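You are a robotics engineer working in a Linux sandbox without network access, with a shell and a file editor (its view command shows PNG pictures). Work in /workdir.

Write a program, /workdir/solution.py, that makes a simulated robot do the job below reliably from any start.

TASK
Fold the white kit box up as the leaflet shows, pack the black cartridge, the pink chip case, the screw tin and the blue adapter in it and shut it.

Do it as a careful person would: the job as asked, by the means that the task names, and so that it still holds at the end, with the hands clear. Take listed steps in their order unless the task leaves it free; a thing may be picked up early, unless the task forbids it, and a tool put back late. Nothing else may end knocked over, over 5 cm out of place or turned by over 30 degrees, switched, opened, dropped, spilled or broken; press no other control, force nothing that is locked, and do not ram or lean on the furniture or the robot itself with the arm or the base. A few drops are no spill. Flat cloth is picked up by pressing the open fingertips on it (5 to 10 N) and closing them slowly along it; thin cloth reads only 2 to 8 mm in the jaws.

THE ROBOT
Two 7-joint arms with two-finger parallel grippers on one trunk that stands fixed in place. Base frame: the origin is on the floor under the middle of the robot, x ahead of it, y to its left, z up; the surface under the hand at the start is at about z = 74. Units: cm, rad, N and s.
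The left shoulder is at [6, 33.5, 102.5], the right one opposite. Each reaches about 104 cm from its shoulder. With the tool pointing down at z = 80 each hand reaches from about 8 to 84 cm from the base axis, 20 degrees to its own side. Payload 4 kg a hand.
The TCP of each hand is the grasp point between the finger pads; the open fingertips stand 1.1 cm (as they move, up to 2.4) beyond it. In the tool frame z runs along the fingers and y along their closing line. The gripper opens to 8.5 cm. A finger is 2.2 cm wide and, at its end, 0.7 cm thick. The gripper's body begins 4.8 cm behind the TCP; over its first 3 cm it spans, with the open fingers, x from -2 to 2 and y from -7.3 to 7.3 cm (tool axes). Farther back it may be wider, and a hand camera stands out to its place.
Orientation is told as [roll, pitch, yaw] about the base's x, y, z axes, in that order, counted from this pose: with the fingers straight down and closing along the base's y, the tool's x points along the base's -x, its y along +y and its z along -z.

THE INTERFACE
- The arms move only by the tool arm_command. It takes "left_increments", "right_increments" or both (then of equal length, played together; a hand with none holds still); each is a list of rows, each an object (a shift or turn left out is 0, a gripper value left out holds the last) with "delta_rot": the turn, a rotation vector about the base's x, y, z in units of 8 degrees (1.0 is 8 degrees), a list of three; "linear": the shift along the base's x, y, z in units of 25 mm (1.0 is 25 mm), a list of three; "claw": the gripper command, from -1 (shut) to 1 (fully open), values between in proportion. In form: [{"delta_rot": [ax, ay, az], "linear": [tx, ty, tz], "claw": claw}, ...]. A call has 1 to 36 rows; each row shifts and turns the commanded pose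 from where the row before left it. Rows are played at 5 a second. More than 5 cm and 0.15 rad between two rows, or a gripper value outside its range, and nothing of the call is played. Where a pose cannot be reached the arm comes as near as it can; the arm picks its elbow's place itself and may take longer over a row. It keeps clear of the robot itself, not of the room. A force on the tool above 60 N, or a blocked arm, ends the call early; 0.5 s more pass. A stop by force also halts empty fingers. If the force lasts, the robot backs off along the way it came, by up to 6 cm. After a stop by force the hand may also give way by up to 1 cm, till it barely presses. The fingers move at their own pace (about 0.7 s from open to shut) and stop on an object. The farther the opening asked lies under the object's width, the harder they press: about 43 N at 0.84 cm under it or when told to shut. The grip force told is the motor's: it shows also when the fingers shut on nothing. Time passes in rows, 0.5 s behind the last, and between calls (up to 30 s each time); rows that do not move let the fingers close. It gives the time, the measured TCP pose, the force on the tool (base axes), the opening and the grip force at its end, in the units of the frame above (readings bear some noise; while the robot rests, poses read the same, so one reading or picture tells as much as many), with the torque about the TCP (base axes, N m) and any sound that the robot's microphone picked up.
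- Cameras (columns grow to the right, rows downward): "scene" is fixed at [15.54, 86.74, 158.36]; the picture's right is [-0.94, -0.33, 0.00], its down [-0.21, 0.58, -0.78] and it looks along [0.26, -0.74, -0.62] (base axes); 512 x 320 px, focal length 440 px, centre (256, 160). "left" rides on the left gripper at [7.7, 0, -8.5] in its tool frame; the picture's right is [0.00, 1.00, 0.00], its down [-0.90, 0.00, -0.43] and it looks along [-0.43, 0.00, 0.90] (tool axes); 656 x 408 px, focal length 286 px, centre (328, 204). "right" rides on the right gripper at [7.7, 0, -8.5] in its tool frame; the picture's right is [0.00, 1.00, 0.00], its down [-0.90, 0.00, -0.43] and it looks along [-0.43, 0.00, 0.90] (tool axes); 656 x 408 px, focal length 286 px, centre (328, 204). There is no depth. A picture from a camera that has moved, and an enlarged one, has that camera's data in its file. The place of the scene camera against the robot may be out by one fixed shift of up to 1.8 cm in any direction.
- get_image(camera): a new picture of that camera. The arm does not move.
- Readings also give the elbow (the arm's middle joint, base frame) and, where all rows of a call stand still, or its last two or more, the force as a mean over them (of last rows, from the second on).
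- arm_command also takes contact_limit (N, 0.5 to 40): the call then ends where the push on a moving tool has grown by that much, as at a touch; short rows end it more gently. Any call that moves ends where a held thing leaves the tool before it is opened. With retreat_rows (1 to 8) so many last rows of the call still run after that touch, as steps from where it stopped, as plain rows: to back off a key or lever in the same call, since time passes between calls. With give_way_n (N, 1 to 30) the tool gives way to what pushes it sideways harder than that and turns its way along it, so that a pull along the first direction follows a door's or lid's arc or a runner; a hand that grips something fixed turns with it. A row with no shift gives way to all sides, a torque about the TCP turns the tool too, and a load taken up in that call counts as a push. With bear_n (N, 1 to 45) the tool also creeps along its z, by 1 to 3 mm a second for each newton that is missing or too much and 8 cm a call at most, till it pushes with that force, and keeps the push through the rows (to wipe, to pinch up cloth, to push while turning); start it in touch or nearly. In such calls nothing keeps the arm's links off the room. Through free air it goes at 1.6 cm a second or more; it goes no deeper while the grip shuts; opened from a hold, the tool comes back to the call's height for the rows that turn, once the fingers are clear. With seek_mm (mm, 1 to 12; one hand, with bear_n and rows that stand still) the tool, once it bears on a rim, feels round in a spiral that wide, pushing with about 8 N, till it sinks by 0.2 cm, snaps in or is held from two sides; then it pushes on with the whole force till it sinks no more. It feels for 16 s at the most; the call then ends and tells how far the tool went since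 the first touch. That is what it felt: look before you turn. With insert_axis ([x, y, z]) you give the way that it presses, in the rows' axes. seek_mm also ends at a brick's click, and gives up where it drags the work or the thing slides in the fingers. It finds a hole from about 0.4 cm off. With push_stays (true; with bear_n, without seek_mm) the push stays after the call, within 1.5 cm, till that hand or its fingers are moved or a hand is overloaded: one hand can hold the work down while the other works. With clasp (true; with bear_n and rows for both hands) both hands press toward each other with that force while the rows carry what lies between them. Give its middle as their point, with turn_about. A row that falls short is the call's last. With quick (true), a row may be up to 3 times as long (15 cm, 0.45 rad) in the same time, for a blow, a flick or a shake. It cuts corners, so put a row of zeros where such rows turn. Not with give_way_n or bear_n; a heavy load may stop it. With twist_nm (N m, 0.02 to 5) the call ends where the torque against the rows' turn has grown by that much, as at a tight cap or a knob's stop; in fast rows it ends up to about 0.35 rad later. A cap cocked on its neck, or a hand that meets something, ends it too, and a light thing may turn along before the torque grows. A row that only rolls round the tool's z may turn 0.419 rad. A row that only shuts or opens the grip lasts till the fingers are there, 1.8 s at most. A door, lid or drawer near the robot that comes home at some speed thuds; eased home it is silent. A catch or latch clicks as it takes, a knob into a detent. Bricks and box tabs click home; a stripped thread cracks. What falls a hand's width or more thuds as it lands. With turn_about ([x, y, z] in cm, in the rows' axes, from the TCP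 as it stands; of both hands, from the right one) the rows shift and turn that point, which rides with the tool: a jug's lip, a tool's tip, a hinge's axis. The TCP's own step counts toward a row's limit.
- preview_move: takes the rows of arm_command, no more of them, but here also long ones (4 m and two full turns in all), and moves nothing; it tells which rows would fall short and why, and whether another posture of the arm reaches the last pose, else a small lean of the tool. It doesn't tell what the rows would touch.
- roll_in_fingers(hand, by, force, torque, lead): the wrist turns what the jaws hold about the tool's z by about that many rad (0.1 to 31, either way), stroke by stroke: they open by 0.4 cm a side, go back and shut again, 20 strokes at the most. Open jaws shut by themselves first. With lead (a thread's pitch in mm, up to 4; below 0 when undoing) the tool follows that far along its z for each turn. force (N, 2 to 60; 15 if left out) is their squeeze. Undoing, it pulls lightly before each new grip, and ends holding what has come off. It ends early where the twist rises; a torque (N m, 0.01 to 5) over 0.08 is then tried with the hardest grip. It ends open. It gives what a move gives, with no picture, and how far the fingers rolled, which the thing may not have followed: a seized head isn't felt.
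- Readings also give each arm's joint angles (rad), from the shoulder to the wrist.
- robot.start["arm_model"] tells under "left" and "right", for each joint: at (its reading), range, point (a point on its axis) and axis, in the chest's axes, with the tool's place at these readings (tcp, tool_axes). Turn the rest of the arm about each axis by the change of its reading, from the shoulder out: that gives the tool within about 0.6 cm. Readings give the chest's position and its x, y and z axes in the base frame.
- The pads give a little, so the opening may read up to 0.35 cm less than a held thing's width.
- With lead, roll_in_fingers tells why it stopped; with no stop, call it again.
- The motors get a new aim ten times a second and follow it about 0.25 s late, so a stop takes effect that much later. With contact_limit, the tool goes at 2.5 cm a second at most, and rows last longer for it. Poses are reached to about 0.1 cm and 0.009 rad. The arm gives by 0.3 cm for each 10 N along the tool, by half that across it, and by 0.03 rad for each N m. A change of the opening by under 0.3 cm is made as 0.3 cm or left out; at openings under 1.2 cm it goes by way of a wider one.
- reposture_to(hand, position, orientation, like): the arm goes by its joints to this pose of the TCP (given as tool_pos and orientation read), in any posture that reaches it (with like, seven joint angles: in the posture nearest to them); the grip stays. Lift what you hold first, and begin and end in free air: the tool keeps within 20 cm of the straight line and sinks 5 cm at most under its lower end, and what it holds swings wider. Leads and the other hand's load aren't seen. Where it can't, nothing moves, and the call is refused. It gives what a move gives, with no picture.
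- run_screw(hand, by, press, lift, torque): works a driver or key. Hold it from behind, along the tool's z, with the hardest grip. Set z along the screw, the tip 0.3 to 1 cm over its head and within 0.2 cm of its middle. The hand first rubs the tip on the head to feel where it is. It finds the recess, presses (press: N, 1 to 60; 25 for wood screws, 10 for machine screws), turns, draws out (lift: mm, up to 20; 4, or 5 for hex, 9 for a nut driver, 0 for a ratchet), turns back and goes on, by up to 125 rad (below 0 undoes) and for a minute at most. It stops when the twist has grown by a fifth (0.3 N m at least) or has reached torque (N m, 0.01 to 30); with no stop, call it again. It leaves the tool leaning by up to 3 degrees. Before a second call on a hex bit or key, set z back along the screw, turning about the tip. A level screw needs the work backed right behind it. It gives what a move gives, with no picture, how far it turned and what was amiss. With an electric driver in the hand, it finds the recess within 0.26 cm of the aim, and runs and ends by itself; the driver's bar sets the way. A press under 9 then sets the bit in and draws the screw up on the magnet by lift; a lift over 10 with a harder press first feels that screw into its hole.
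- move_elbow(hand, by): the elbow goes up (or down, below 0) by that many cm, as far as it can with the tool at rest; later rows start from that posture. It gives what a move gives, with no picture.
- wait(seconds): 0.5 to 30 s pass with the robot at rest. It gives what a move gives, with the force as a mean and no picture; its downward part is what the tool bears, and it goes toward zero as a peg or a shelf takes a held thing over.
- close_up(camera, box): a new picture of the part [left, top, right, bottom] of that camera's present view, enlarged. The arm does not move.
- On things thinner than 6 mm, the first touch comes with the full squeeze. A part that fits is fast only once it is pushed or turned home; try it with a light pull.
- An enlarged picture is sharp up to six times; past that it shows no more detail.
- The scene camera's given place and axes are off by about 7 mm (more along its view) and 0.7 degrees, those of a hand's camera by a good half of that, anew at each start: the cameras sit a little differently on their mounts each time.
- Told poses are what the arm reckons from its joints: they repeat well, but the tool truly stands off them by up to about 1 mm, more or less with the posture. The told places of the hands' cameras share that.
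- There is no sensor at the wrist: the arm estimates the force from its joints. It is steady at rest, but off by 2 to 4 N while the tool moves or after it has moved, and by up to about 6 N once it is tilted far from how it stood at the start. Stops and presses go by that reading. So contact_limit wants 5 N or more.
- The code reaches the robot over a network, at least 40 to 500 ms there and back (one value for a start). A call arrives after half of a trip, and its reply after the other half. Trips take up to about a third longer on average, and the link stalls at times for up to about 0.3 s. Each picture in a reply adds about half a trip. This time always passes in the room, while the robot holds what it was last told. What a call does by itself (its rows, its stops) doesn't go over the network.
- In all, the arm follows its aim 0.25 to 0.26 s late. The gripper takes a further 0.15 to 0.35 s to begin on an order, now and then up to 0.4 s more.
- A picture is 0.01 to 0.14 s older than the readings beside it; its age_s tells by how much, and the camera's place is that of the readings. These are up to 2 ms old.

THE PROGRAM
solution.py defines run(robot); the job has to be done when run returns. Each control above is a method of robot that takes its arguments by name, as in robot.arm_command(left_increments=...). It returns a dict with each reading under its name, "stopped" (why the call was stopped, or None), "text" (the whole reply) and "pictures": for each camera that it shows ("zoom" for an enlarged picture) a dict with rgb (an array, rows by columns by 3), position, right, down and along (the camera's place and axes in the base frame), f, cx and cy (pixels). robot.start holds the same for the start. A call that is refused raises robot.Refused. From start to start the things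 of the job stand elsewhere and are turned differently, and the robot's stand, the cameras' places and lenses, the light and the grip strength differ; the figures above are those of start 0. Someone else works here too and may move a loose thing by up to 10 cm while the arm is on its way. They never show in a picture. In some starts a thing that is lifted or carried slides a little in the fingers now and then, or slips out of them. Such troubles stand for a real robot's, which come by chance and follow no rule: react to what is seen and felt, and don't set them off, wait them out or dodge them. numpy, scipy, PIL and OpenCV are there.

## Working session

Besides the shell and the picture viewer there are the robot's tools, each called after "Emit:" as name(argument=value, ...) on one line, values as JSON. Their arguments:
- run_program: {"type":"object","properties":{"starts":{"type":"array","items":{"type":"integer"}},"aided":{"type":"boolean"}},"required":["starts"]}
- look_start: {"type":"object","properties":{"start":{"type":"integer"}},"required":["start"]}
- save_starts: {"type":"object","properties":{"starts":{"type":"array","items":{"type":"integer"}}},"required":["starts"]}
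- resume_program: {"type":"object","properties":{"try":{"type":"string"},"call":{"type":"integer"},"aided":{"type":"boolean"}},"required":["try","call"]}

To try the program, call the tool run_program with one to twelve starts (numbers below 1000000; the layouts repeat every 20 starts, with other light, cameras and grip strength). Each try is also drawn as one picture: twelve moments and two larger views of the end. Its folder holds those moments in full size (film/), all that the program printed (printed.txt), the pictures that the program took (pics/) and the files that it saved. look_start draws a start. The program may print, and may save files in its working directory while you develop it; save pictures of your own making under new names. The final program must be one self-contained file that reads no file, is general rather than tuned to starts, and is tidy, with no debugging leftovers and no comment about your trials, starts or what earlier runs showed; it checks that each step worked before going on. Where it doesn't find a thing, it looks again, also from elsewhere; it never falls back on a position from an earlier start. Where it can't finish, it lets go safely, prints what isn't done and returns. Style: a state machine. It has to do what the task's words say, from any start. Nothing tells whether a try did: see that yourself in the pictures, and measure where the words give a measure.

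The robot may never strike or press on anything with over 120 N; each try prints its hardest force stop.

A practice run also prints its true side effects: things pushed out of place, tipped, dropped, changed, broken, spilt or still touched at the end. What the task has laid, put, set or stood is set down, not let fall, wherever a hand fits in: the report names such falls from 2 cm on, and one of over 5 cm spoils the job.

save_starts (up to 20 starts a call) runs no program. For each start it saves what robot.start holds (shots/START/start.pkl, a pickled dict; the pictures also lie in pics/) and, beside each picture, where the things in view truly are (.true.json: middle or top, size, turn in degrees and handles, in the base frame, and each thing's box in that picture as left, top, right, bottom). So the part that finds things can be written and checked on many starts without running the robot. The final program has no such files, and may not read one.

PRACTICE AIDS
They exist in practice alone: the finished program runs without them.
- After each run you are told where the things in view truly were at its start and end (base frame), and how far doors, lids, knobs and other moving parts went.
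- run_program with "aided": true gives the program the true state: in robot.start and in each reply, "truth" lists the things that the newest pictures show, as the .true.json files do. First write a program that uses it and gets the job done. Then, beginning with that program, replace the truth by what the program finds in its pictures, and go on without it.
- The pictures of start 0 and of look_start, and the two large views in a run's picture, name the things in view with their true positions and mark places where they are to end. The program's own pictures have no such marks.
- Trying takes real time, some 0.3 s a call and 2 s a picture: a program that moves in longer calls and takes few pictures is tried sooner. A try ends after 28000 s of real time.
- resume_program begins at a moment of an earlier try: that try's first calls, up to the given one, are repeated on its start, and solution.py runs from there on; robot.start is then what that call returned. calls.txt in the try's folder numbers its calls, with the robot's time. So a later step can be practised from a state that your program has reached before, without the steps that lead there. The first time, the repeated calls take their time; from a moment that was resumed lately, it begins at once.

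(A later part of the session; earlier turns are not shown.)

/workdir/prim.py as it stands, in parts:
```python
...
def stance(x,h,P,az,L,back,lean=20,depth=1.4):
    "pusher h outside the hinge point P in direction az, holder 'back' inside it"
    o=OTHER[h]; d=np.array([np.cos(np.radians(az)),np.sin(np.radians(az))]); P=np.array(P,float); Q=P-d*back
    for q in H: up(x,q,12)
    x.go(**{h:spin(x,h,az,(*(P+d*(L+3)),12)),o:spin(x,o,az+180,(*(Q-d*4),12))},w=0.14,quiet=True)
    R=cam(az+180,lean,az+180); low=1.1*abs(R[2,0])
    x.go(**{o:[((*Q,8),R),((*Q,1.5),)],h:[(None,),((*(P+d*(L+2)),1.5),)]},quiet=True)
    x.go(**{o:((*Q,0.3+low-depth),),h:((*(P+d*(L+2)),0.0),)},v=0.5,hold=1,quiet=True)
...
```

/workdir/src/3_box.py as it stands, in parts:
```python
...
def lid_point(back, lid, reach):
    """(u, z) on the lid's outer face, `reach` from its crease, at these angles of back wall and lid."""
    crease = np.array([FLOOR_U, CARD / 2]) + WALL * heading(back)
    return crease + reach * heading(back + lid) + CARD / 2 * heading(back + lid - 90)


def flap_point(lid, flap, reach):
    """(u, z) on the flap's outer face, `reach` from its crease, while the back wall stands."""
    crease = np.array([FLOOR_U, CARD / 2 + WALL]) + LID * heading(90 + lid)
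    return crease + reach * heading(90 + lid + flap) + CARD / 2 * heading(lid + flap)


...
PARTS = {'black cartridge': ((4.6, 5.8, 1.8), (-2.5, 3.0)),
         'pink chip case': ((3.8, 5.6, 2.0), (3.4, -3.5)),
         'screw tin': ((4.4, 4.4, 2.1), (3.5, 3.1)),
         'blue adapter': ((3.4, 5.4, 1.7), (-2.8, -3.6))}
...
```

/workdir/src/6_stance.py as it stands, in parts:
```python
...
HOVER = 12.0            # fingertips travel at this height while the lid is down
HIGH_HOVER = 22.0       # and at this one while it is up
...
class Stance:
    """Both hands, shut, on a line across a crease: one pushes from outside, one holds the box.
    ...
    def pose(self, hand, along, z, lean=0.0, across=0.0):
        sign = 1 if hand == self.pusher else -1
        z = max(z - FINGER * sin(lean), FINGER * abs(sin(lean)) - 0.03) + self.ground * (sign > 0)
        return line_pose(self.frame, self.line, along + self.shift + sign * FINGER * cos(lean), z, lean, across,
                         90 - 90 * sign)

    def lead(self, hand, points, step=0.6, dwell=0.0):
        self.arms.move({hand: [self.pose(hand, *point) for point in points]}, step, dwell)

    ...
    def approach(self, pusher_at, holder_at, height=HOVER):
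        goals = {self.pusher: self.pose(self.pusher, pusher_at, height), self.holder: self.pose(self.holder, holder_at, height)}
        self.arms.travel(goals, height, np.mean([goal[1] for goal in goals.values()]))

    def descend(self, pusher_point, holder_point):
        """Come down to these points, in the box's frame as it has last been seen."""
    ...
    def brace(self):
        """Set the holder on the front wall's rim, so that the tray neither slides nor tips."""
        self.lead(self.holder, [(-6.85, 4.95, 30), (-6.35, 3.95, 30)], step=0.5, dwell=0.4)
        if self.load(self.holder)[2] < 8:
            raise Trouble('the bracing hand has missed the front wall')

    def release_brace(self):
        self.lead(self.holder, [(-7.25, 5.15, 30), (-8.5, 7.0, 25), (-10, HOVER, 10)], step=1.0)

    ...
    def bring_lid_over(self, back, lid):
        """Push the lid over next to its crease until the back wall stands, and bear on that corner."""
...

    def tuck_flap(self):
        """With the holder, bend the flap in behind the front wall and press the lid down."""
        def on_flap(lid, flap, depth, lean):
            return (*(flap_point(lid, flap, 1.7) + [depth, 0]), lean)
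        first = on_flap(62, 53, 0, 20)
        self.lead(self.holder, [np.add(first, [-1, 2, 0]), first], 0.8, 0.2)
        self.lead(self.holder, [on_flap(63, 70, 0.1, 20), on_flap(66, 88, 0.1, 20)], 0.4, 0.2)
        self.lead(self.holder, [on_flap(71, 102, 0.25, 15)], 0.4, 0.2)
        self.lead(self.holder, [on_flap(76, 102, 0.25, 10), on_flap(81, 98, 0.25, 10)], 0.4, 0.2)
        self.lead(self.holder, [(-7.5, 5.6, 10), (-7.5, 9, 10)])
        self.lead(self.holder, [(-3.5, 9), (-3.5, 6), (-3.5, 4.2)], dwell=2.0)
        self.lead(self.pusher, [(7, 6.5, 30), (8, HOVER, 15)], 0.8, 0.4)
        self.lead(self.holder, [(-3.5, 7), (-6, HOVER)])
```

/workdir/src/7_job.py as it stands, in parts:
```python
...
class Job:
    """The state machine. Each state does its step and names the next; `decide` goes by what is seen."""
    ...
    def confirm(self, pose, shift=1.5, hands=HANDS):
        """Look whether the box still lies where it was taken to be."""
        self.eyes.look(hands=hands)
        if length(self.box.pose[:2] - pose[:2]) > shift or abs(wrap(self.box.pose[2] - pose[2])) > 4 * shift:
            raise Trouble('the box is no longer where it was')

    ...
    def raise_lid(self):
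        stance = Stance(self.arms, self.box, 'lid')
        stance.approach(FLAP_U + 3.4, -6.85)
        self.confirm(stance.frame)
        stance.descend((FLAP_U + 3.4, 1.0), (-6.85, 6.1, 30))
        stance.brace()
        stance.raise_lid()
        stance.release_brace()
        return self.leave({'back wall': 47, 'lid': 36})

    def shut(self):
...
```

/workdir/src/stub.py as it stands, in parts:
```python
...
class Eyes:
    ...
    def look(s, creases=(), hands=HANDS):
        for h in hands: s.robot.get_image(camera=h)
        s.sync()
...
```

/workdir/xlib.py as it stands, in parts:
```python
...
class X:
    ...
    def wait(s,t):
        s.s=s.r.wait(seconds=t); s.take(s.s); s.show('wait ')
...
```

```bash
cd /workdir && awk '/== shut/{f=1} f' runs/038_start6/log.txt | cut -c1-220 | head -70; echo; awk '/== shut/{f=1} f' runs/038_start0/log.txt | cut -c1-220 | head -30; cat e_tuck.py | head -40
```

```text
== shut the lid None #292 t=561
#293 L[18.2 0.1 22.01|2 2 1|j7 -129] R[-9.1 0.1 22.10|2 1 -0|j7 -79] 
#296 L[15.5 -0.0 8.07|1 0 2] R[-7.8 -0.0 9.67|-0 -1 -1] 
#297 L[15.5 0.0 4.02|2 0 4] R[-7.8 0.0 5.64|0 -2 -2] 
#298 R[-7.5 -0.1 4.36|-3 3 14] 
#300 L[11.6 0.2 3.64|3 1 2] 
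#301 L[7.3 0.2 4.79|4 2 2]  bl=90 br=90 B=91 L=52
#302 L[7.2 0.1 4.58|12 4 28]  bl=97 br=97 L=61
#303 R[-11.3 0.2 11.98|3 -1 -0|j7 -62] 
#304 R[-7.6 0.3 10.08|1 0 -3|j7 -54] 
#305 R[-7.1 0.2 8.39|1 -0 -0]  L=71
#306 R[-6.9 0.2 7.12|0 1 0]  bl=90 br=90 L=78
#307 R[-7.2 0.2 5.16|1 3 7]  L=87 fp=24
#308 R[-8.6 0.2 9.00|2 -0 -0]  L=67 fp=41
#309 R[-4.8 0.2 4.88|2 3 11]  L=88 fp=5 box(42.8 5.7 0.1 y107) pink(45.1 10.0 1.3 y108)
#310 L[9.0 0.2 11.80|1 1 1|j7 -114] 
#311 R[-7.3 0.2 12.10|1 -1 -0|j7 -75]  B=83 L=67 fp=22
#312 L[9.0 0.2 12.09|0 2 0|j7 -114] 
== shut the lid None #314 t=607
#315 L[9.5 0.5 22.09|-1 2 1|j7 -119] R[-6.7 0.4 22.21|2 0 -1|j7 -81]  bl=86 B=50 L=51
#316 L[18.2 0.2 22.07|0 1 2|j7 -127] R[-9.1 -0.0 22.14|2 -0 -2|j7 -78] 
#319 L[15.5 -0.1 7.97|1 1 2] R[-7.8 0.0 9.71|1 -2 -1] 
#320 L[15.4 -0.1 3.99|2 1 2] R[-7.8 0.1 5.67|3 -1 1]  br=86
#321 R[-7.5 -0.1 4.38|-2 4 14]  black(40.7 2.6 1.2 y107) blue(47.0 4.3 1.1 y-72)
#323 L[10.9 -0.0 3.82|1 2 2]  B=52
#324 L[7.2 -0.0 4.69|3 2 3]  bl=90 br=90 B=90 L=59
#325 L[7.1 -0.0 4.58|14 4 29]  bl=92 br=92 L=67
#326 R[-11.1 0.1 12.01|3 -0 -1|j7 -60]  screw(38.9 8.1 1.3 y77)
#327 R[-7.5 0.1 10.09|0 -0 2|j7 -54] 
#328 R[-7.1 0.1 8.33|2 -1 1]  L=74
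#329 R[-6.9 0.1 7.16|1 -1 1]  L=78
#330 R[-7.2 0.1 5.03|0 2 5]  L=87 fp=16 blue(47.2 3.9 1.1 y-73)
#331 R[-8.5 0.1 9.01|0 -1 -1]  bl=90 br=90 L=72 fp=21 black(40.9 2.2 1.2 y107)
#332 R[-4.6 0.1 4.86|2 6 11]  L=88 fp=5
#333 L[9.0 -0.1 11.78|-1 2 2|j7 -108] 
#334 R[-7.2 0.1 12.20|4 1 -1|j7 -75]  bl=89 B=83 L=66 fp=22
#335 L[9.0 -0.0 12.04|-0 1 2|j7 -108] 
== shut the lid None #337 t=652
#338 L[9.5 0.1 22.06|1 -1 2|j7 -116] R[-6.7 0.3 22.22|0 3 -2|j7 -80]  bl=86 B=50 L=52
#339 L[18.1 -0.0 22.01|1 2 2|j7 -124] R[-9.0 0.1 22.12|-0 2 1|j7 -77] 
#342 L[15.4 -0.0 7.99|1 1 1] R[-7.8 -0.1 9.58|1 -1 0] 
#343 L[15.4 -0.1 3.99|0 -1 2] R[-7.8 -0.1 5.58|1 -1 -0]  br=86
#344 R[-7.6 -0.1 4.34|-4 5 18] 
#346 L[10.8 -0.1 3.91|3 0 3]  B=53
#347 L[7.2 -0.1 4.76|3 1 2]  bl=90 br=90 B=89 L=61
#348 L[7.0 -0.1 4.65|11 4 32]  L=67
#349 R[-11.2 -0.0 11.99|2 -0 -2|j7 -59]  bl=91 br=91 box(43.2 5.4 0.1 y107) pink(45.5 9.8 1.3 y108)
#350 R[-7.5 0.1 10.01|1 -1 -1|j7 -53] 
#351 R[-7.1 0.1 8.26|1 -3 -1]  L=74 screw(39.3 7.7 1.3 y77)
#352 R[-6.8 0.0 7.10|-0 -0 -2]  L=79
#353 R[-7.3 0.0 5.01|1 -0 4]  L=87 fp=16
#354 R[-8.7 0.0 8.87|1 -1 -1]  L=73 fp=21
#355 R[-4.7 0.0 4.89|-0 3 13]  L=88 fp=4
#356 L[9.0 -0.1 11.83|-1 1 0|j7 -104] 
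#357 R[-7.2 0.0 12.09|4 1 -2|j7 -73]  bl=89 B=83 L=67 fp=21
#358 L[9.0 -0.1 12.04|-0 1 1|j7 -104] 
== shut the lid None #360 t=696
#361 L[9.4 0.0 22.08|0 2 1|j7 -115] R[-6.8 0.2 22.06|1 0 -0|j7 -78]  B=50 L=52
#362 L[18.0 -0.1 22.04|0 1 -0|j7 -123] R[-9.1 -0.0 22.05|3 1 -1|j7 -76] 
#365 L[15.4 -0.1 7.98|1 1 2] R[-7.8 -0.0 9.62|2 -0 1] 
#366 L[15.4 -0.1 4.11|1 1 3] R[-7.8 -0.1 5.63|2 -2 -1]  bl=86 br=86
#367 R[-7.5 -0.2 4.33|-3 0 13] 
#369 L[10.8 -0.0 3.94|4 0 1]  B=53
#370 L[7.2 0.0 4.74|3 0 2]  bl=90 br=90 B=90 L=60
#371 L[7.1 0.0 4.64|12 2 34]  bl=92 br=92 L=67
#372 R[-11.1 0.1 11.99|1 1 -0|j7 -58]  bl=94 br=94 L=69 black(41.3 1.9 1.2 y107) blue(47.6 3.6 1.1 y-72)
#373 R[-7.5 0.1 10.03|2 0 1|j7 -52] 
#374 R[-7.0 0.1 8.32|1 -1 -0]  L=74 box(43.5 5.0 0.1 y107) pink(45.8 9.4 1.3 y108)
#375 R[-6.8 0.1 7.10|3 0 -0]  L=79
#376 R[-7.2 0.1 5.01|1 2 5]  bl=91 br=91 L=87 fp=14

== shut the lid None #275 t=648
#276 L[-9.0 0.1 22.02|1 -0 0|j7 102] R[18.1 0.1 22.15|-1 1 1|j7 -54] 
#279 L[-7.8 -0.1 9.60|-0 0 2] R[15.4 0.0 8.00|-1 -0 1] 
#280 L[-7.9 -0.0 5.56|1 0 2] R[15.5 -0.0 3.93|-2 0 2] 
#281 L[-7.6 -0.1 4.35|-8 4 22] 
#283 R[11.5 -0.1 3.61|-0 3 2]  B=47
#284 R[7.4 -0.0 4.77|3 -0 2]  bl=90 br=90 B=91 L=53
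#285 R[7.3 -0.0 4.59|6 -3 19]  L=61
#286 L[-11.2 -0.1 11.91|-0 1 1|j7 87] 
#287 L[-7.5 -0.0 9.99|-1 -1 1] 
#288 L[-7.2 -0.1 8.27|-5 0 3]  L=67 fp=83
#289 L[-7.1 -0.1 7.09|-5 2 3]  B=88 L=73 fp=96
#290 L[-7.5 -0.1 4.76|-4 -0 2]  L=83
#291 L[-8.6 -0.0 8.86|0 -1 0]  B=90
#292 L[-4.6 0.0 4.30|0 -0 2]  L=91 fp=89
#293 R[9.1 -0.1 11.76|0 -2 0|j7 -56] 
#294 L[-7.0 -0.1 12.05|0 1 0|j7 104] 
#295 R[9.1 -0.1 11.99|1 -2 0|j7 -56] 
#298 L[-6.8 -0.0 22.14|-1 -0 -1|j7 111] R[9.3 -0.4 22.04|-2 1 2|j7 -55] 
def run(robot):
    x=X(robot); x.look('right'); x.frame(); x.act=H; x.show()
    x.go(right=[((-8.2,0,4.6),),((-10,0,6.5),),((-13,0,12),)],v=1); x.look('right'); p=x.tip('right'); off=x.tip('right',True)-p; print(off); x.sync('right')
    go=lambda P,**k:corner(x,'right',P,look='right',az=180,**k); s=1.7
    go([(flappt(28,53,s)+[-1,2],20),(flappt(28,53,s),20)],v=0.8)
    go([(flappt(b,fp,s)+[0.1,0],20) for b,fp in ((27,70),(24,88))],v=0.4)
    go([(flappt(b,fp,s)+[0.25,0],15) for b,fp in ((19,102),)],v=0.4)
    go([(flappt(b,fp,s)+[0.25,0],10) for b,fp in ((14,102),(9,98))],v=0.4)
    go([((-7.5,5.6),10),((-7.5,9),10)],v=0.6)
    go([((-3.5,9),0),((-3.5,6),0),((-3.5,4.2),0)],v=0.6,hold=10)
    x.go(left=[((8,0,6),),((9,0,14),)],v=0.5,hold=3); x.look('right')
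    go([((-3.5,14),0)],v=0.6)
    x.wait(10); x.look('right')
    x.zoom((3,0,6))
```

```bash
cd /workdir && python3 - <<'E'
import re
p='src/6_stance.py'; s=open(p).read()
i=s.index("    def tuck_flap(self):")
s=s[:i]+'''    def present_flap(self):
        """Take the holder off the rim and lower the lid until its flap hangs just above the front wall."""
        self.lead(self.holder, [(-7.25, 5.15, 30), (-8.5, 7.0, 25), (-11.5, 7.0, 5)], step=1.0)
        self.lead(self.pusher, [(*(lid_point(90, 71, 1) - [0.35, 1.0]), 19)], 0.4, 0.4)

    def tuck_flap(self):
        """With the holder, bend the flap back by its edge and lead it down behind the front wall."""
        self.frame = self.box.pose.copy()
        self.lead(self.holder, [(-10.5, 6.4), (-8.0, 6.4), (-7.0, 6.7, 5)], 0.5)
        self.lead(self.holder, [(-5.5, 7.1, 12)], 0.4, 0.4)
        self.lead(self.holder, [(-5.6, 6.0, 12), (-5.9, 5.0, 10)], 0.4, 0.2)
        self.lead(self.holder, [(-7.5, 5.6, 10), (-7.5, 9, 10)])

    def press_lid(self):
        self.lead(self.holder, [(-3.5, 9), (-3.5, 6), (-3.5, 4.2)], dwell=2.0)
        self.lead(self.pusher, [(7, 6.5, 30), (8, HOVER, 15)], 0.8, 0.4)
        self.lead(self.holder, [(-3.5, 7), (-6, HOVER)], dwell=2.0)

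'''
open(p,'w').write(s)
p='src/7_job.py'; s=open(p).read()
s=s.replace('''        stance.release_brace()
        stance.tuck_flap()
''','''        stance.present_flap()
        self.box.angle.update({'back wall': 90, 'lid': 71})
        self.confirm(stance.frame, 1.5, [stance.holder])
        stance.tuck_flap()
        stance.press_lid()
''')
open(p,'w').write(s)
E
cat > v/res_shut.py <<'E'
_s = Job.survey
def _survey(self):
    self.eyes.look(); self.eyes.table.front = 0; self.eyes.table.y = -38
    for n in PARTS: self.parts.setdefault(n, np.r_[self.box.pose])
    return 'decide'
Job.survey = _survey
Job.ATTEMPTS['shut the lid'] = 2
E
V=0 ./build stub v/res_shut.py
```

```text
(no output)
```

Emit:
resume_program(try="038_start6", call=292, aided=true)

```text
start 6: the program ran to its end; ended at 703 s after 70 calls; force stops 0; side effects: none; picture: runs/039_start6/film.png
truly, at the start (base frame, cm): white kit box middle [41.1, 6.1, 74.2], turned 16.0 degrees; black cartridge middle [61.6, 12.4, 74.9], turned 52.0 degrees; white kit box inside top [41.1, 6.3, 74.3], turned 16.0 degrees; pink chip case middle [57.3, 26.7, 75.0], turned 61.0 degrees; screw tin middle [68.5, -22.0, 75.0], turned -26.0 degrees; blue adapter middle [51.5, -30.3, 74.8], turned 10.0 degrees; white kit box inner wall middle [45.1, -7.8, 74.2], turned to 0.0 degrees (shut 90.0, open 0.0); white kit box wall top middle [44.4, -5.5, 74.2], turned to 0.0 degrees (shut 90.0, open 0.0); white kit box front wall middle [43.7, -3.1, 74.2], turned to -0.0 degrees (shut 90.0, open 0.0); white kit box back wall middle [38.5, 15.3, 74.2], turned to -0.1 degrees (shut 90.0, open 0.0); white kit box lid middle [36.1, 24.0, 74.1], turned to 0.1 degrees (shut 90.0, open 0.0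); white kit box left front ear middle [33.4, -6.2, 74.2], turned to -0.0 degrees (shut 90.0, open 0.0); white kit box right lid wing middle [45.4, 27.0, 74.1], turned to 0.0 degrees (shut 90.0, open 0.0); white kit box right back ear middle [48.9, 18.2, 74.2], turned to 0.0 degrees (shut 90.0, open 0.0); white kit box lid flap middle [33.7, 32.3, 74.1], turned to 0.0 degrees (shut 90.0, open 0.0); white kit box left lid wing middle [26.5, 21.6, 74.1], turned to 0.0 degrees (shut 90.0, open 0.0)
truly, at the end (base frame, cm): white kit box inside top [42.2, 8.3, 74.3], turned 17.0 degrees; white kit box wall top middle [44.4, 1.4, 78.5], turned to 86.8 degrees (shut 90.0, open 0.0); white kit box lid middle [42.1, 8.6, 78.2], turned to 92.4 degrees (shut 90.0, open 0.0); white kit box inner wall middle [44.3, 1.7, 76.4], turned to 92.3 degrees (shut 90.0, open 0.0); white kit box front wall middle [44.5, 1.1, 76.3], turned to 89.3 degrees (shut 90.0, open 0.0); white kit box back wall middle [40.1, 15.2, 76.3], turned to 89.9 degrees (shut 90.0, open 0.0); white kit box lid flap middle [44.2, 2.1, 76.2], turned to 87.8 degrees (shut 90.0, open 0.0); white kit box left lid wing middle [34.4, 6.0, 76.6], turned to 91.5 degrees (shut 90.0, open 0.0); white kit box right lid wing middle [49.9, 10.9, 76.6], turned to 93.3 degrees (shut 90.0, open 0.0); white kit box left side middle [34.0, 5.6, 76.3], turned to 89.3 degrees (shut 90.0, open 0.0); white kit box right side middle [50.6, 10.7, 76.3], turned to 89.3 degrees (shut 90.0, open 0.0)
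truly, parts that move: white kit box inner wall turns from 90 (shut) to 0 (open) degrees: 0 at the start, 0 to 108.6 on the way, 92.3 at the end; white kit box wall top turns from 90 (shut) to 0 (open) degrees: 0 at the start, 0 to 98.2 on the way, 86.8 at the end; white kit box front wall turns from 90 (shut) to 0 (open) degrees: -0 at the start, -0.1 to 90.7 on the way, 89.3 at the end; white kit box back wall turns from 90 (shut) to 0 (open) degrees: -0.1 at the start, -0.1 to 91.3 on the way, 89.9 at the end; white kit box lid turns from 90 (shut) to 0 (open) degrees: 0.1 at the start, -0.1 to 92.4 on the way, 92.4 at the end; white kit box left front ear turns from 90 (shut) to 0 (open) degrees: -0 at the start, -17 to 145.8 on the way, 89.5 at the end; white kit box right lid wing turns from 90 (shut) to 0 (open) degrees: 0 at the start, 0 to 167.7 on the way, 93.3 at the end; white kit box right back ear turns from 90 (shut) to 0 (open) degrees: 0 at the start, -18.8 to 145.3 on the way, 89.5 at the end
The box is folded, packed and shut.
calls 70 clock 702.8
```

```bash
cd /workdir && cut -c1-200 runs/039_start6/log.txt | head -80
```

```text
== survey None #0 t=561
#1 get_image  SR=89 fr=90 br=85 F=89 T=86 I=92 L=32 wl=94 wr=95 fp=50 box(42.4 5.9 0.1 y107) black(40.3 2.7 1.2 y107) pink(44.7 10.2 1.3 y108) screw(38.5 8.4 1.3 y77) blue(46.6 4.3 1.1 y-73)
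== raise the lid None #2 t=561
#3 L[30.0 -0.1 12.02|-0 2 2|j7 -106] R[-7.9 0.0 11.92|2 -0 -1|j7 -74]  SL=89 fl=90 bl=85
#6 L[30.0 0.0 4.99|1 1 1] R[-7.7 -0.0 9.53|0 -1 -0] 
#7 L[30.0 -0.1 0.98|1 1 4] R[-7.7 0.0 5.44|0 -2 -2]  B=46
#8 R[-7.5 -0.0 4.37|-6 4 19] 
#9 L[26.3 0.0 -0.02|1 -0 2] 
#10 L[25.0 -0.1 5.94|-1 1 2] 
#11 L[22.3 -0.0 9.78|0 2 1] 
#12 L[15.4 -0.0 11.76|2 2 0|j7 -57] 
#13 L[13.0 -0.0 0.77|-0 2 3] 
#14 L[10.2 -0.1 4.32|4 1 0]  bl=87 br=87 B=65
#15 L[13.5 -0.0 0.61|0 1 3]  bl=85 br=85 B=46
#16 L[8.7 0.0 3.35|12 3 3]  bl=90 br=90 B=91
#17 L[18.1 -0.1 11.53|1 1 0|j7 -80] 
#18 R[-11.0 -0.0 11.80|4 0 -1|j7 -62]  B=49
#19 L[18.1 -0.0 11.87|0 2 0|j7 -80] R[-11.0 0.0 11.88|4 0 -1|j7 -62] 
== shut the lid None #21 t=609
#22 L[18.0 0.0 21.93|-0 2 2|j7 -91] R[-11.1 0.2 21.97|2 -1 -1|j7 -70] 
#23 L[18.1 -0.1 21.87|-0 3 0|j7 -125] R[-9.0 -0.0 21.93|2 -0 0|j7 -79] 
#26 L[15.4 0.0 7.99|1 2 0] R[-7.7 -0.0 9.51|2 -0 0] 
#27 L[15.4 0.1 3.96|1 1 2] R[-7.8 0.1 5.43|2 -0 -1]  bl=86
#28 R[-7.5 -0.0 4.36|-4 5 18] 
#30 L[11.3 0.1 3.76|2 0 2]  br=86 B=51
#31 L[7.3 0.1 4.74|7 1 3]  bl=90 br=90 B=91 L=54
#32 L[7.2 0.0 4.58|14 2 29]  bl=98 br=97 L=62
#33 R[-12.5 0.0 6.94|4 2 -1] 
#34 L[7.0 -0.0 4.54|6 4 23]  bl=94 br=94 L=71
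#36 R[-8.2 -0.0 6.51|-4 -2 -1]  bl=90 br=90 L=65 fp=83
#37 R[-6.6 -0.0 6.74|-2 -0 -3]  L=61 fp=108
#38 R[-6.9 0.1 4.75|-0 -1 -1]  L=70
#39 R[-8.5 0.0 8.71|-2 -0 -3]  L=59 fp=66 box(42.8 5.8 0.1 y107) pink(45.1 10.1 1.3 y108)
#40 R[-6.4 -0.4 4.72|-24 3 11]  B=85 L=77 fp=107 box(42.9 6.3 0.2 y108) black(40.8 3.0 1.3 y108) pink(45.1 10.6 1.3 y109) screw(38.9 8.7 1.4 y78) blue(47.1 4.8 1.2 y-71)
#41 L[9.1 0.1 11.80|-1 0 2|j7 -109]  wl=92 wr=93 box(42.1 8.1 0.1 y108) black(40.0 4.8 1.2 y108) pink(44.3 12.5 1.3 y109) screw(38.0 10.6 1.3 y78) blue(46.3 6.6 1.1 y-72)
#42 R[-7.0 0.0 11.93|3 -1 -2|j7 -76]  bl=87 br=87 B=65 L=51 fp=64
#43 L[9.1 0.1 11.98|-1 1 2|j7 -109] 
== shut the lid None #45 t=654
#46 L[6.6 -0.0 22.03|-0 0 1|j7 -117] R[-9.5 0.2 21.98|1 1 -0|j7 -81]  B=51 L=44
#47 L[18.0 0.1 22.03|1 2 1|j7 -122] R[-9.1 0.0 21.95|0 1 -1|j7 -81] 
#50 L[15.4 -0.0 7.95|0 1 2] R[-7.7 0.0 9.51|2 1 -0] 
#51 L[15.3 0.0 3.96|2 2 2] R[-7.7 0.0 5.48|1 -1 -1] 
#52 R[-7.4 -0.1 4.36|-6 4 19] 
#54 L[10.8 0.1 3.84|2 1 2]  B=55
#55 L[7.1 0.1 4.76|5 1 5]  bl=90 br=90 B=91 L=59
#56 L[7.0 0.1 4.66|17 2 34]  bl=104 br=103 L=62
#57 R[-12.6 0.1 6.94|1 -1 -1]  pink(44.6 12.0 1.3 y107)
#58 L[6.9 0.1 4.60|2 4 26]  bl=90 br=90 L=72
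#60 R[-8.0 -0.0 6.61|-1 -0 -2]  fp=82
#61 R[-6.7 -0.0 6.85|-2 -2 -1]  L=70 fp=112
#62 R[-6.9 -0.0 4.81|-2 -2 1]  B=89 L=79 fp=111
#63 R[-8.5 0.1 8.77|0 -1 -1]  L=77 fp=95
#64 R[-4.5 0.0 4.28|0 -0 2]  L=92 fp=88
#65 L[8.9 0.1 11.75|0 1 2|j7 -100] 
#66 R[-7.0 0.0 11.96|1 1 0|j7 -77] 
#67 L[8.9 0.0 11.99|0 3 1|j7 -101] 
#70 L[9.0 0.4 22.04|-1 1 0|j7 -112] R[-6.9 0.0 22.03|1 4 2|j7 -82] 
```

```bash
cd /workdir && cat lsim.py; ls v
```

```text
"""My own rough model of the blank and two floating grippers, built from measurements."""
import mujoco, numpy as np, sys, cv2, copy
from scipy.spatial.transform import Rotation as Ro
from scipy.spatial import ConvexHull
R0=np.diag([-1.,1,-1])
def mir(P): return [(u,-v) for u,v in P]
def sym(P): return P+mir(P)[::-1]
# name: parent, hinge point, axis, outlines (flat coords), crease length
PAN={'box':(None,(0,0),None,[sym([(7.41,8.65),(-6.45,8.65)]),sym([(-6.45,2.95),(-7.41,2.95)]),[(-6.45,6.7),(-6.45,8.65),(-7.41,8.65),(-7.41,6.7)],[(-6.45,-6.7),(-6.45,-8.65),(-7.41,-8.65),(-7.41,-6.7)],sym([(-6.98,8.65),(-7.41,8.65)])],0),
 'front wall':('box',(-7.41,0),(0,1),[sym([(-7.41,8.65),(-8.0,8.9),(-11.85,8.9)])],17.3),
 'wall top':('front wall',(-11.71,0),(0,1),[sym([(-11.71,8.45),(-12.4,8.45)])],16.9),
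 'inner wall':('wall top',(-12.4,0),(0,1),[sym([(-12.4,8.45),(-16.55,8.2)]),[(-16.5,3.05),(-16.85,3.2),(-16.85,6.4),(-16.5,6.55)],mir([(-16.5,3.05),(-16.85,3.2),(-16.85,6.4),(-16.5,6.55)])],16.9),
 'back wall':('box',(7.41,0),(0,-1),[sym([(7.41,8.72),(11.85,8.72)])],17.3),
 'lid':('back wall',(11.7,0),(0,-1),[sym([(11.7,8.33),(25.6,8.33)])],16.6),
 'lid flap':('lid',(25.51,0),(0,-1),[sym([(25.51,7.8),(28.95,6.6)])],15.6)}
for n,s in (('left',1),('right',-1)):
    m=(lambda P:P) if s>0 else mir
    PAN[n+' side']=('box',(0,8.65*s),(s,0),[m([(-7.2,8.65),(7.2,8.65),(7.2,13.0),(-7.2,13.0)])],14.4)
    PAN[n+' front ear']=(n+' side',(-7.06,10.85*s),(0,1),[m([(-7.06,9.0),(-12.7,9.0),(-12.7,11.85),(-10.7,12.85),(-7.06,12.85)])],3.85)
    PAN[n+' back ear']=(n+' side',(7.06,10.85*s),(0,-1),[m([(7.06,9.0),(12.15,9.0),(12.15,11.85),(10.15,12.85),(7.06,12.85)])],3.85)
    PAN[n+' lid wing']=('lid',(18.6,8.22*s),(s,0),[m([(12.35,8.22),(12.5,8.95),(13.1,9.75),(14.0,10.5),(16.3,11.72),(23.55,11.72),(24.95,8.22)])],12.6)
def f(a): return ' '.join(f'{x:.6f}' for x in np.ravel(a))
def circ(y,z,r,n=8): return [(y+r*np.cos(a),z+r*np.sin(a)) for a in np.arange(n)*2*np.pi/n]
def prism(P,w): return [(x,y,z) for y,z in P for x in (-w,w)]
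def cyl(r,z0,z1): return [(x,y,z) for x,y in circ(0,0,r,12) for z in (z0,z1)]
def cube(lo,hi): return [(x,y,z) for x in (lo[0],hi[0]) for y in (lo[1],hi[1]) for z in (lo[2],hi[2])]
ITEMS={'black cartridge':(4.6,5.8,1.8),'pink chip case':(3.8,5.6,2.0),'screw tin':(4.4,4.4,2.1),'blue adapter':(3.4,5.4,1.7)}
class Refused(Exception): pass
class Sim:
    Refused=Refused
    def __init__(s,box=(43,0,0),items=None,mu=0.45,my=0.011,keep=0.56,err=(0,0,0)):
        s.mesh={}; s.my=my; s.keep=keep; s.err=np.array(err,float)
        def geom(name,V,kind):
            s.mesh[name]=np.array(V,float)/100
            return f'<geom name="{name}" type="mesh" mesh="{name}" class="{kind}"/>'
        def panel(n):
            par,h,ax,out,L=PAN[n]; h=np.array(h,float)
            g=''.join(geom(f'{n}|{i}',[(u-h[0],v-h[1],z) for u,v in P for z in (-.15,.15)],'card') for i,P in enumerate(out))
            k=''.join(panel(c) for c in PAN if PAN[c][0]==n)
            if par is None: return f'<body name="{n}" pos="{box[0]/100} {box[1]/100} .7415" euler="0 0 {np.radians(box[2])}"><joint type="free" damping="1e-4" armature="2e-5"/>{g}{k}</body>'
            return f'<body name="{n}" pos="{f((h-PAN[par][1])/100)} 0"><joint name="{n}" axis="{ax[0]} {ax[1]} 0" damping="{L*1.5e-4}" armature="2e-5"/>{g}{k}</body>'
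        W=panel('box'); eq=''; act=''; exc=''
        for h,p in (('left',(52,15,101)),('right',(49,-23,103))):
            g=geom(h+' palm',prism([(1.5,-4.8),(-1.5,-4.8),(4,-7.8),(-4,-7.8)],1.4)+cyl(3.75,-9.6,-14),h)+geom(h+' wrist',cyl(4.3,-14,-34),h)+geom(h+' plug',cube((-5.3,-1.6,-12),(-3,1.6,-8.3)),h)+geom(h+' camera',cube((6.3,-1.6,-11.8),(10.2,1.6,-7.9)),h)+geom(h+' vision',cube((3,-4.6,-17.5),(8.3,4.6,-13.5)),h)
            for sg,t in ((1,'a'),(-1,'b')):
                M=lambda P:[(sg*y,z) for y,z in P]; n=h+t; J=lambda q,d:f'<joint name="{n}{q}" axis="{sg*d} 0 0" armature="1e-3" damping=".02"/>'
                g+=f'<body pos="0 {sg*.0132} -.0775">{J("0",1)}'+geom(n+' link',prism(M(circ(0,0,.6)+circ(1.9,2.2,.6)),1.9)+prism(M(circ(3.7,4.4,.6)),1.4),h)
                g+=f'<body pos="0 {sg*.037} .044">{J("1",-1)}'+geom(n+' back',prism(M([(-.1,3.85),(.35,3.85),(.5,3.4)]+circ(0,0,.55)+circ(1.8,-.65,.5)),.72),h)+geom(n+' pad',prism(M([(-.76,.7),(-.12,.7),(-.12,4.45),(-.76,4.45)]),1.1),h+'pad')+'</body></body>'
                g+=f'<body pos="0 {sg*.0306} -.0835">{J("2",1)}'+geom(n+' driver',prism(M(circ(0,0,.8)+circ(3.15,-.37,.5)+circ(2.5,1,.5)),.55),h)+f'<body pos="0 {sg*.0315} -.0037">{J("3",-1)}'+geom(n+' coupler',prism(M(circ(0,0,.55)+circ(.6,4.75,.55)),1.35),h)+'</body></body>'
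                for q,c in (('1',1),('2',.93),('3',.2)): eq+=f'<joint joint1="{n}{q}" joint2="{n}0" polycoef="0 {c} 0 0 0"/>'
            eq+=f'<joint joint1="{h}b0" joint2="{h}a0"/>'; act+=f'<position joint="{h}a0" kp="100" kv="2" forcerange="-4.5 4.5"/>'
            W+=f'<body name="{h}" pos="{f(np.array(p)/100)}" quat="0 0 1 0"><freejoint name="{h}"/><inertial pos="0 0 0" mass="2" diaginertia=".02 .02 .02"/>{g}</body>'
        for n,(u,v,a) in (items or {}).items():
            d=np.array(ITEMS[n])/2
            W+=f'<body name="{n}" pos="{u/100} {v/100} {.7401+d[2]/100}" euler="0 0 {np.radians(a)}"><freejoint/>'+geom(n,cyl(d[0],-d[2],d[2]) if 'tin' in n else cube(-d,d),'item')+'</body>'
        xml=f'''<mujoco><compiler angle="radian"/><option timestep=".002" integrator="implicitfast" cone="elliptic" impratio="10"/><default><geom solref=".005 1" solimp=".99 .999 .0005" friction="{mu}"/><equality solref=".005 1" solimp=".99 .999 .001"/>
        <default class="card"><geom density="150" contype="1" conaffinity="7"/></default><default class="item"><geom density="700" contype="1" conaffinity="7"/></default>
        <default class="left"><geom density="10" contype="2" conaffinity="5" friction=".6"/><default class="leftpad"><geom friction=".75"/></default></default><default class="right"><geom density="10" contype="4" conaffinity="3" friction=".6"/><default class="rightpad"><geom friction=".75"/></default></default></default>
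        <asset>{''.join(f'<mesh name="{n}" vertex="{f(V)}"/>' for n,V in s.mesh.items())}</asset><worldbody><geom name="table" type="plane" size="2 2 1" pos="0 0 .74" contype="1" conaffinity="7"/>{W}</worldbody><equality>{eq}</equality><actuator>{act}</actuator></mujoco>'''
        s.m=m=mujoco.MjModel.from_xml_string(xml); s.d=d=mujoco.MjData(m); mujoco.mj_forward(m,d)
        s.hn=[n for n in PAN if PAN[n][0]]; s.ji=np.array([m.joint(n).id for n in s.hn]); s.qi=m.jnt_qposadr[s.ji]; s.L=np.array([PAN[n][4] for n in s.hn])
        s.set=np.zeros(len(s.hn)); s.mx=np.zeros(len(s.hn)); s.t=0
        s.cmd={h:[d.body(h).xpos.copy()*100,R0.copy(),1.] for h in ('left','right')}; s.aim=copy.deepcopy(s.cmd); s.F={h:np.zeros(6) for h in s.cmd}; s.touch={}
        s.crease(); s.start=s.reply()
    def crease(s):
        q=np.degrees(s.d.qpos[s.qi]); s.mx=np.maximum(s.mx,abs(q)); g=lambda a:np.maximum(.3*a,s.keep*(a-11))
        s.set=np.maximum(s.set,np.where(q>0,g(abs(q)),-1e9)); dl=np.maximum(4,s.mx-g(s.mx)); s.set=np.minimum(s.set,q+np.maximum(dl*.6,3))
        s.m.jnt_stiffness[s.ji]=s.my*s.L/np.radians(dl); s.m.qpos_spring[s.qi]=np.radians(s.set)
    def step(s,T,to=None):
        n=int(round(T/.01)); a0=copy.deepcopy(s.aim); to=to or s.aim; m,d=s.m,s.d
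        rv={h:Ro.from_matrix(to[h][1]@a0[h][1].T).as_rotvec() for h in a0}
        for k in range(1,n+1):
            s.crease()
            for i,h in enumerate(a0):
                t=k/n; p=a0[h][0]+(to[h][0]-a0[h][0])*t; R=Ro.from_rotvec(rv[h]*t).as_matrix()@a0[h][1]; c=a0[h][2]+(to[h][2]-a0[h][2])*t
                s.aim[h]=[p,R,c]; b=d.body(h); Q=b.xmat.reshape(3,3); j=m.jnt_dofadr[m.joint(h).id]
                e=(p+s.err)/100-b.xpos; F=e*np.array([1400,1400,2400]); Tq=30*Ro.from_matrix(R@Q.T).as_rotvec(); s.F[h]=-np.r_[F,Tq]
                d.xfrc_applied[b.id]=np.r_[F+[0,0,9.81*m.body_subtreemass[b.id]]-80*(d.qvel[j:j+3]-(to[h][0]-a0[h][0])/100/T),Tq-1.2*(Q@d.qvel[j+3:j+6]-rv[h]/T)]
                d.ctrl[i]=np.arctan2(3.7,4.4)-np.arcsin((4.26*(c+1)/2-.56)/5.75)
            mujoco.mj_step(m,d,5)
            if k%5==0:
                w=np.zeros(6)
                for i in range(d.ncon):
                    a,b=sorted(m.geom(g).name.split('|')[0] for g in d.contact[i].geom)
                    if 'table' in (a,b) and not ('pad' in a or 'camera' in a or 'coupler' in a or 'vision' in a): continue
                    mujoco.mj_contactForce(m,d,i,w)
                    if w[0]>.2: s.touch[a+'/'+b]=max(s.touch.get(a+'/'+b,0),w[0])
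        s.t+=T
    def reply(s,stop=None):
        r={'stopped':stop,'text':'','clock':s.t,'pictures':{}}; d=s.d
        for h in s.cmd:
            b=d.body(h); r[h+'_tool_pos']=list(b.xpos*100-s.err); r[h+'_orientation']=list(Ro.from_matrix(b.xmat.reshape(3,3)@R0).as_euler('xyz')); r[h+'_force']=list(s.F[h][:3]); r[h+'_torque']=list(s.F[h][3:])
            r[h+'_grip_width']=round(max(0,2*(.56+5.75*np.sin(np.arctan2(3.7,4.4)-d.joint(h+'a0').qpos[0]))),2)
        T=[{'name':'white kit box '+n,'now':float(np.degrees(d.qpos[q]))} for n,q in zip(s.hn,s.qi)]
        for n in ['box']+[n for n in ITEMS if n in s.mesh]:
            b=d.body(n); R=b.xmat.reshape(3,3); T.append({'name':'white kit box' if n=='box' else n,'centre':list(b.xpos*100),'yaw':np.degrees(np.arctan2(R[1,0],R[0,0]))-90*(n=='box'),'tilt':int(np.degrees(np.arccos(min(1,R[2,2]))))})
        r['truth']=T; return r
    def arm_command(s,left_increments=None,right_increments=None,contact_limit=None,**k):
        rows={h:r for h,r in (('left',left_increments),('right',right_increments)) if r}; stop=None; F0=copy.deepcopy(s.F)
        for i in range(len(next(iter(rows.values())))):
            for h,r in rows.items():
                r=r[i]; c=s.cmd[h]; s.cmd[h]=[c[0]+2.5*np.array(r.get('linear',[0,0,0])),Ro.from_rotvec(np.radians(8)*np.array(r.get('delta_rot',[0,0,0]),float)).as_matrix()@c[1],r.get('claw',c[2])]
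            s.step(.2,copy.deepcopy(s.cmd))
            if any(np.linalg.norm(s.F[h][:3])>60 or (contact_limit and np.linalg.norm((s.F[h]-F0[h])[:3])>contact_limit) for h in rows):
                stop='force'
                for h in rows: s.cmd[h][0]=s.d.body(h).xpos*100-s.err; s.aim[h][0]=s.cmd[h][0].copy()
                break
        s.step(.3); return s.reply(stop)
    def save(s,n):
        import pickle; pickle.dump((s.d.qpos.copy(),s.set,s.mx,s.cmd,s.aim),open(f'/tmp/{n}.pk','wb'))
    def load(s,n):
        import pickle; s.d.qpos[:],s.set,s.mx,s.cmd,s.aim=pickle.load(open(f'/tmp/{n}.pk','rb')); mujoco.mj_forward(s.m,s.d); s.step(.1); s.start=s.reply()
    def wait(s,seconds): s.step(min(seconds,2)); return s.reply()
    def contacts(s):
        t=s.touch; s.touch={}; return ' '.join(f'{k}:{v:.0f}' for k,v in t.items() if v>(25 if any(q in k for q in (' pad','a back','b back')) else 4 if not any(q in k for q in ('coupler','link','palm','camera','plug','vision','wrist','driver')) else 0)).replace('left','L').replace('right','R')
    def draw(s,az,el,c=None,k=13,size=(440,360)):
        c=s.d.body('box').xpos*100+[0,0,5] if c is None else np.array(c); az,el=np.radians([az,el])
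        e=np.array([np.cos(az)*np.cos(el),np.sin(az)*np.cos(el),np.sin(el)]); r=np.array([-np.sin(az),np.cos(az),0]); u=np.cross(e,r)
        im=np.full((size[1],size[0],3),(120,160,200),'u1'); Z=np.full(im.shape[:2],-1e9); yy,xx=np.mgrid[:size[1],:size[0]]
        for gi,(n,V) in enumerate(s.mesh.items()):
            b=s.d.body(s.m.geom(n).bodyid[0]); P=(V@b.xmat.reshape(3,3).T+b.xpos)*100-c; Q=np.c_[size[0]/2+k*P@r,size[1]/2-k*P@u,P@e]; Hh=ConvexHull(P)
            col=np.array((255,255,255)) if '|' in n else np.array((90,200,90)) if n in ITEMS else np.array((150,90,60) if n[0]=='l' else (70,70,160))
            if '|' in n: col=col-np.array([(hash(n.split('|')[0])>>q)%50 for q in (0,8,16)])
            for t,q in zip(Hh.simplices,Hh.equations):
                if q[:3]@e<1e-3: continue
                M=np.zeros(Z.shape,'u1'); cv2.fillConvexPoly(M,np.round(Q[t,:2]*16).astype('i4'),1,shift=4); I=np.nonzero(M)
                z=-(q[3]+(q[:3]@r)*(xx[I]-size[0]/2)/k-(q[:3]@u)*(yy[I]-size[1]/2)/k)/(q[:3]@e); z=np.clip(z,Q[t,2].min(),Q[t,2].max()); ok=z>Z[I]; I=(I[0][ok],I[1][ok]); Z[I]=z[ok]; im[I]=col*(.68+.3*q[:3]@[.35,.45,.8])
        return im
if __name__=='__main__':
    import solution
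    r=Sim(**eval('dict('+(sys.argv[1] if len(sys.argv)>1 else '')+')')); solution.run(r)
    if getattr(r,'shots',None):
        S=r.shots; S+=[S[0]*0]*(-len(S)%3); cv2.imwrite('v/a.png',np.vstack([np.hstack(S[i:i+3]) for i in range(0,len(S),3)]))
a.png
b.png
dry.py
maps.png
plantest.py
res_shut.py
scenes0.png
scenes1.png
top.py
```

```bash
cd /workdir && python3 - <<'E'
p='src/6_stance.py'; s=open(p).read()
i=s.index("    def present_flap(self):"); j=s.index("    def press_lid(self):")
s=s[:i]+'''    def tuck_flap(self, rest):
        """With the holder, bend the flap in from its angle at rest and lead it down behind the front wall."""
        def on_flap(lid, flap, reach, depth, lean):
            return (*(flap_point(lid, flap, reach) + [depth, 0]), lean)
        self.frame = self.box.pose.copy()
        first = on_flap(62, rest, 2.3, 0, 20)
        self.lead(self.holder, [np.add(first, [-1.2, 1.2, 0]), first], 0.8, 0.2)
        self.lead(self.holder, [on_flap(62, (rest + 88) / 2, 2.3, 0.2, 20), on_flap(63, 88, 2.2, 0.2, 20)], 0.4, 0.2)
        self.lead(self.holder, [on_flap(68, 104, 2.0, 0.25, 15)], 0.4, 0.2)
        self.lead(self.holder, [on_flap(75, 104, 1.8, 0.25, 10), on_flap(81, 100, 1.7, 0.25, 10)], 0.4, 0.2)
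        self.lead(self.holder, [(-7.5, 5.6, 10), (-7.5, 9, 10)])

'''+s[j:]
open(p,'w').write(s)
p='src/7_job.py'; s=open(p).read()
s=s.replace('''        stance.present_flap()
        self.box.angle.update({'back wall': 90, 'lid': 71})
        self.confirm(stance.frame, 1.5, [stance.holder])
        stance.tuck_flap()
''','''        stance.release_brace()
        self.box.angle.update({'back wall': 90, 'lid': 62})
        self.confirm(stance.frame, 1.5, [stance.holder])
        stance.tuck_flap(self.box.angle['lid flap'])
''')
open(p,'w').write(s)
E
cat > v/res_shut.py <<'E'
def _run(self):
    self.eyes.robot.get_image(camera='scene'); self.eyes.look(); self.box.angle.update({'back wall': 47})
    stance = Stance(self.arms, self.box, 'shutting')
    stance.approach(17, -8, HIGH_HOVER)
    self.confirm(stance.frame)
    stance.descend((14.5, 4.6, 35), (-6.85, 6.1, 30))
    stance.brace()
    stance.bring_lid_over(47, 33)
    stance.release_brace()
    H = stance.holder
    stance.lead(H, [(-11, 8.0, 5), (-8.5, 8.0, 5), (-7, 7.7, 5), (-5, 7.7, 5), (-3.0, 8.1, 5)], 0.5, 2.0)
    stance.lead(H, [(-7, 7.7, 5), (-10, 8, 5), (-10, HOVER, 10)], 1.0, 0.4)
    self.eyes.look(); print(self.box.angle['lid flap'])
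    stance.tuck_flap(self.box.angle['lid flap'])
    stance.press_lid()
    for k in range(3):
        self.eyes.robot.wait(seconds=30); self.eyes.look()
Job.run = _run
E
V=0 ./build stub v/res_shut.py
```

```text
(no output)
```

Emit:
resume_program(try="038_start6", call=292, aided=true)

```text
start 6: the program ran to its end; ended at 714 s after 35 calls; force stops 0; side effects: kit box lid is still touched; picture: runs/040_start6/film.png
truly, at the start (base frame, cm): white kit box middle [41.1, 6.1, 74.2], turned 16.0 degrees; black cartridge middle [61.6, 12.4, 74.9], turned 52.0 degrees; white kit box inside top [41.1, 6.3, 74.3], turned 16.0 degrees; pink chip case middle [57.3, 26.7, 75.0], turned 61.0 degrees; screw tin middle [68.5, -22.0, 75.0], turned -26.0 degrees; blue adapter middle [51.5, -30.3, 74.8], turned 10.0 degrees; white kit box inner wall middle [45.1, -7.8, 74.2], turned to 0.0 degrees (shut 90.0, open 0.0); white kit box wall top middle [44.4, -5.5, 74.2], turned to 0.0 degrees (shut 90.0, open 0.0); white kit box front wall middle [43.7, -3.1, 74.2], turned to -0.0 degrees (shut 90.0, open 0.0); white kit box back wall middle [38.5, 15.3, 74.2], turned to -0.1 degrees (shut 90.0, open 0.0); white kit box lid middle [36.1, 24.0, 74.1], turned to 0.1 degrees (shut 90.0, open 0.0); white kit box left front ear middle [33.4, -6.2, 74.2], turned to -0.0 degrees (shut 90.0, open 0.0); white kit box right lid wing middle [45.4, 27.0, 74.1], turned to 0.0 degrees (shut 90.0, open 0.0); white kit box right back ear middle [48.9, 18.2, 74.2], turned to 0.0 degrees (shut 90.0, open 0.0); white kit box lid flap middle [33.7, 32.3, 74.1], turned to 0.0 degrees (shut 90.0, open 0.0); white kit box left lid wing middle [26.5, 21.6, 74.1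], turned to 0.0 degrees (shut 90.0, open 0.0)
truly, at the end (base frame, cm): white kit box middle [42.0, 7.8, 74.1], turned 17.0 degrees; black cartridge middle [39.9, 4.5, 75.2], turned 18.0 degrees; white kit box inside top [41.9, 7.9, 74.3], turned 17.0 degrees; pink chip case middle [44.2, 12.1, 75.3], turned 18.0 degrees; screw tin middle [38.0, 10.2, 75.3], turned -12.0 degrees; blue adapter middle [46.1, 6.2, 75.1], turned -162.0 degrees; white kit box lid middle [40.1, 13.9, 84.3], turned to 50.5 degrees (shut 90.0, open 0.0); white kit box lid flap middle [41.4, 9.5, 90.4], turned to 72.3 degrees (shut 90.0, open 0.0); white kit box right lid wing middle [48.3, 14.8, 83.9], turned to 93.3 degrees (shut 90.0, open 0.0); white kit box left lid wing middle [32.8, 10.0, 83.9], turned to 91.5 degrees (shut 90.0, open 0.0); white kit box wall top middle [44.1, 1.0, 78.5], turned to 86.5 degrees (shut 90.0, open 0.0); white kit box back wall middle [39.5, 15.8, 76.1], turned to 64.1 degrees (shut 90.0, open 0.0); white kit box front wall middle [44.2, 0.7, 76.3], turned to 89.3 degrees (shut 90.0, open 0.0); white kit box inner wall middle [44.0, 1.4, 76.4], turned to 92.5 degrees (shut 90.0, open 0.0); white kit box right back ear middle [45.8, 16.5, 76.3], turned to 87.2 degrees (shut 90.0, open 0.0); white kit box left back ear middle [33.9, 12.8, 76.3], turned to 87.2 degrees (shut 90.0, open 0.0)
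truly, parts that move: white kit box inner wall turns from 90 (shut) to 0 (open) degrees: 0 at the start, 0 to 92.5 on the way, 92.5 at the end; white kit box wall top turns from 90 (shut) to 0 (open) degrees: 0 at the start, 0 to 86.6 on the way, 86.5 at the end; white kit box front wall turns from 90 (shut) to 0 (open) degrees: -0 at the start, -0 to 90.6 on the way, 89.3 at the end; white kit box back wall turns from 90 (shut) to 0 (open) degrees: -0.1 at the start, -0.1 to 91 on the way, 64.1 at the end; white kit box lid turns from 90 (shut) to 0 (open) degrees: 0.1 at the start, 0.1 to 77.8 on the way, 50.5 at the end; white kit box left front ear turns from 90 (shut) to 0 (open) degrees: -0 at the start, -0 to -0 on the way, -0 at the end; white kit box right lid wing turns from 90 (shut) to 0 (open) degrees: 0 at the start, 0 to 95.2 on the way, 93.3 at the end; white kit box right back ear turns from 90 (shut) to 0 (open) degrees: 0 at the start, 0 to 97.2 on the way, 87.2 at the end
72.3
calls 35 clock 620.9
```

```bash
cd /workdir && cut -c1-200 runs/040_start6/log.txt | head -80
```

```text
#1 get_image  SL=89 SR=89 br=85 F=89 T=86 I=92 L=32 wl=94 wr=95 fp=50 box(42.4 5.9 0.1 y107) black(40.3 2.7 1.2 y107) pink(44.7 10.2 1.3 y108) screw(38.5 8.4 1.3 y77) blue(46.6 4.3 1.1 y-73)
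#4 L[17.9 0.1 22.08|-1 0 2|j7 -129] R[-9.1 0.1 21.87|2 -1 -1|j7 -79]  B=46
#7 L[15.5 -0.1 8.04|1 0 3] R[-7.8 0.0 9.36|2 -0 -1]  bl=85
#8 L[15.5 -0.0 4.01|1 1 3] R[-7.8 0.0 5.41|1 -1 -1] 
#9 R[-7.4 -0.1 4.34|-3 2 20] 
#10 L[11.5 0.0 3.71|3 0 2]  B=50
#11 L[7.4 -0.0 4.79|5 2 3]  bl=90 br=90 B=91 L=55
#12 L[7.2 -0.1 4.61|14 4 31]  bl=97 br=97 L=61
#13 R[-11.0 0.0 11.85|2 -1 -1|j7 -61] 
#14 R[-4.5 -0.0 8.02|-8 1 2]  bl=90 br=90 L=49 fp=129
#15 R[-4.5 -0.0 8.03|-8 0 2] 
#16 R[-11.1 0.1 11.76|1 -0 0|j7 -61]  L=61 fp=72 box(42.8 5.7 0.1 y107) pink(45.1 10.0 1.3 y108)
#19 R[-7.5 0.2 9.01|0 0 0]  fp=77 black(40.7 2.4 1.2 y107)
#20 R[-7.0 0.1 8.49|0 -1 1]  fp=94 blue(47.0 4.1 1.1 y-73)
#21 R[-6.6 0.1 7.32|-1 0 1]  L=66 fp=111
#22 R[-7.1 0.1 4.66|1 -1 0]  L=75 fp=107
#23 R[-8.5 0.1 8.76|2 -0 -0]  L=61 fp=72 screw(38.9 8.1 1.3 y77)
#24 R[-6.4 -0.3 4.70|-23 -0 12]  B=85 L=78 wl=92 wr=93 fp=108
#25 L[9.1 0.0 11.79|0 2 -0|j7 -114]  box(42.1 7.6 0.1 y108) black(40.0 4.3 1.2 y108) pink(44.3 12.0 1.3 y109) screw(38.1 10.0 1.3 y78) blue(46.3 6.1 1.1 y-72)
#26 R[-7.1 0.1 11.92|4 -0 -2|j7 -75]  bl=87 br=87 B=64 L=50 fp=72
```

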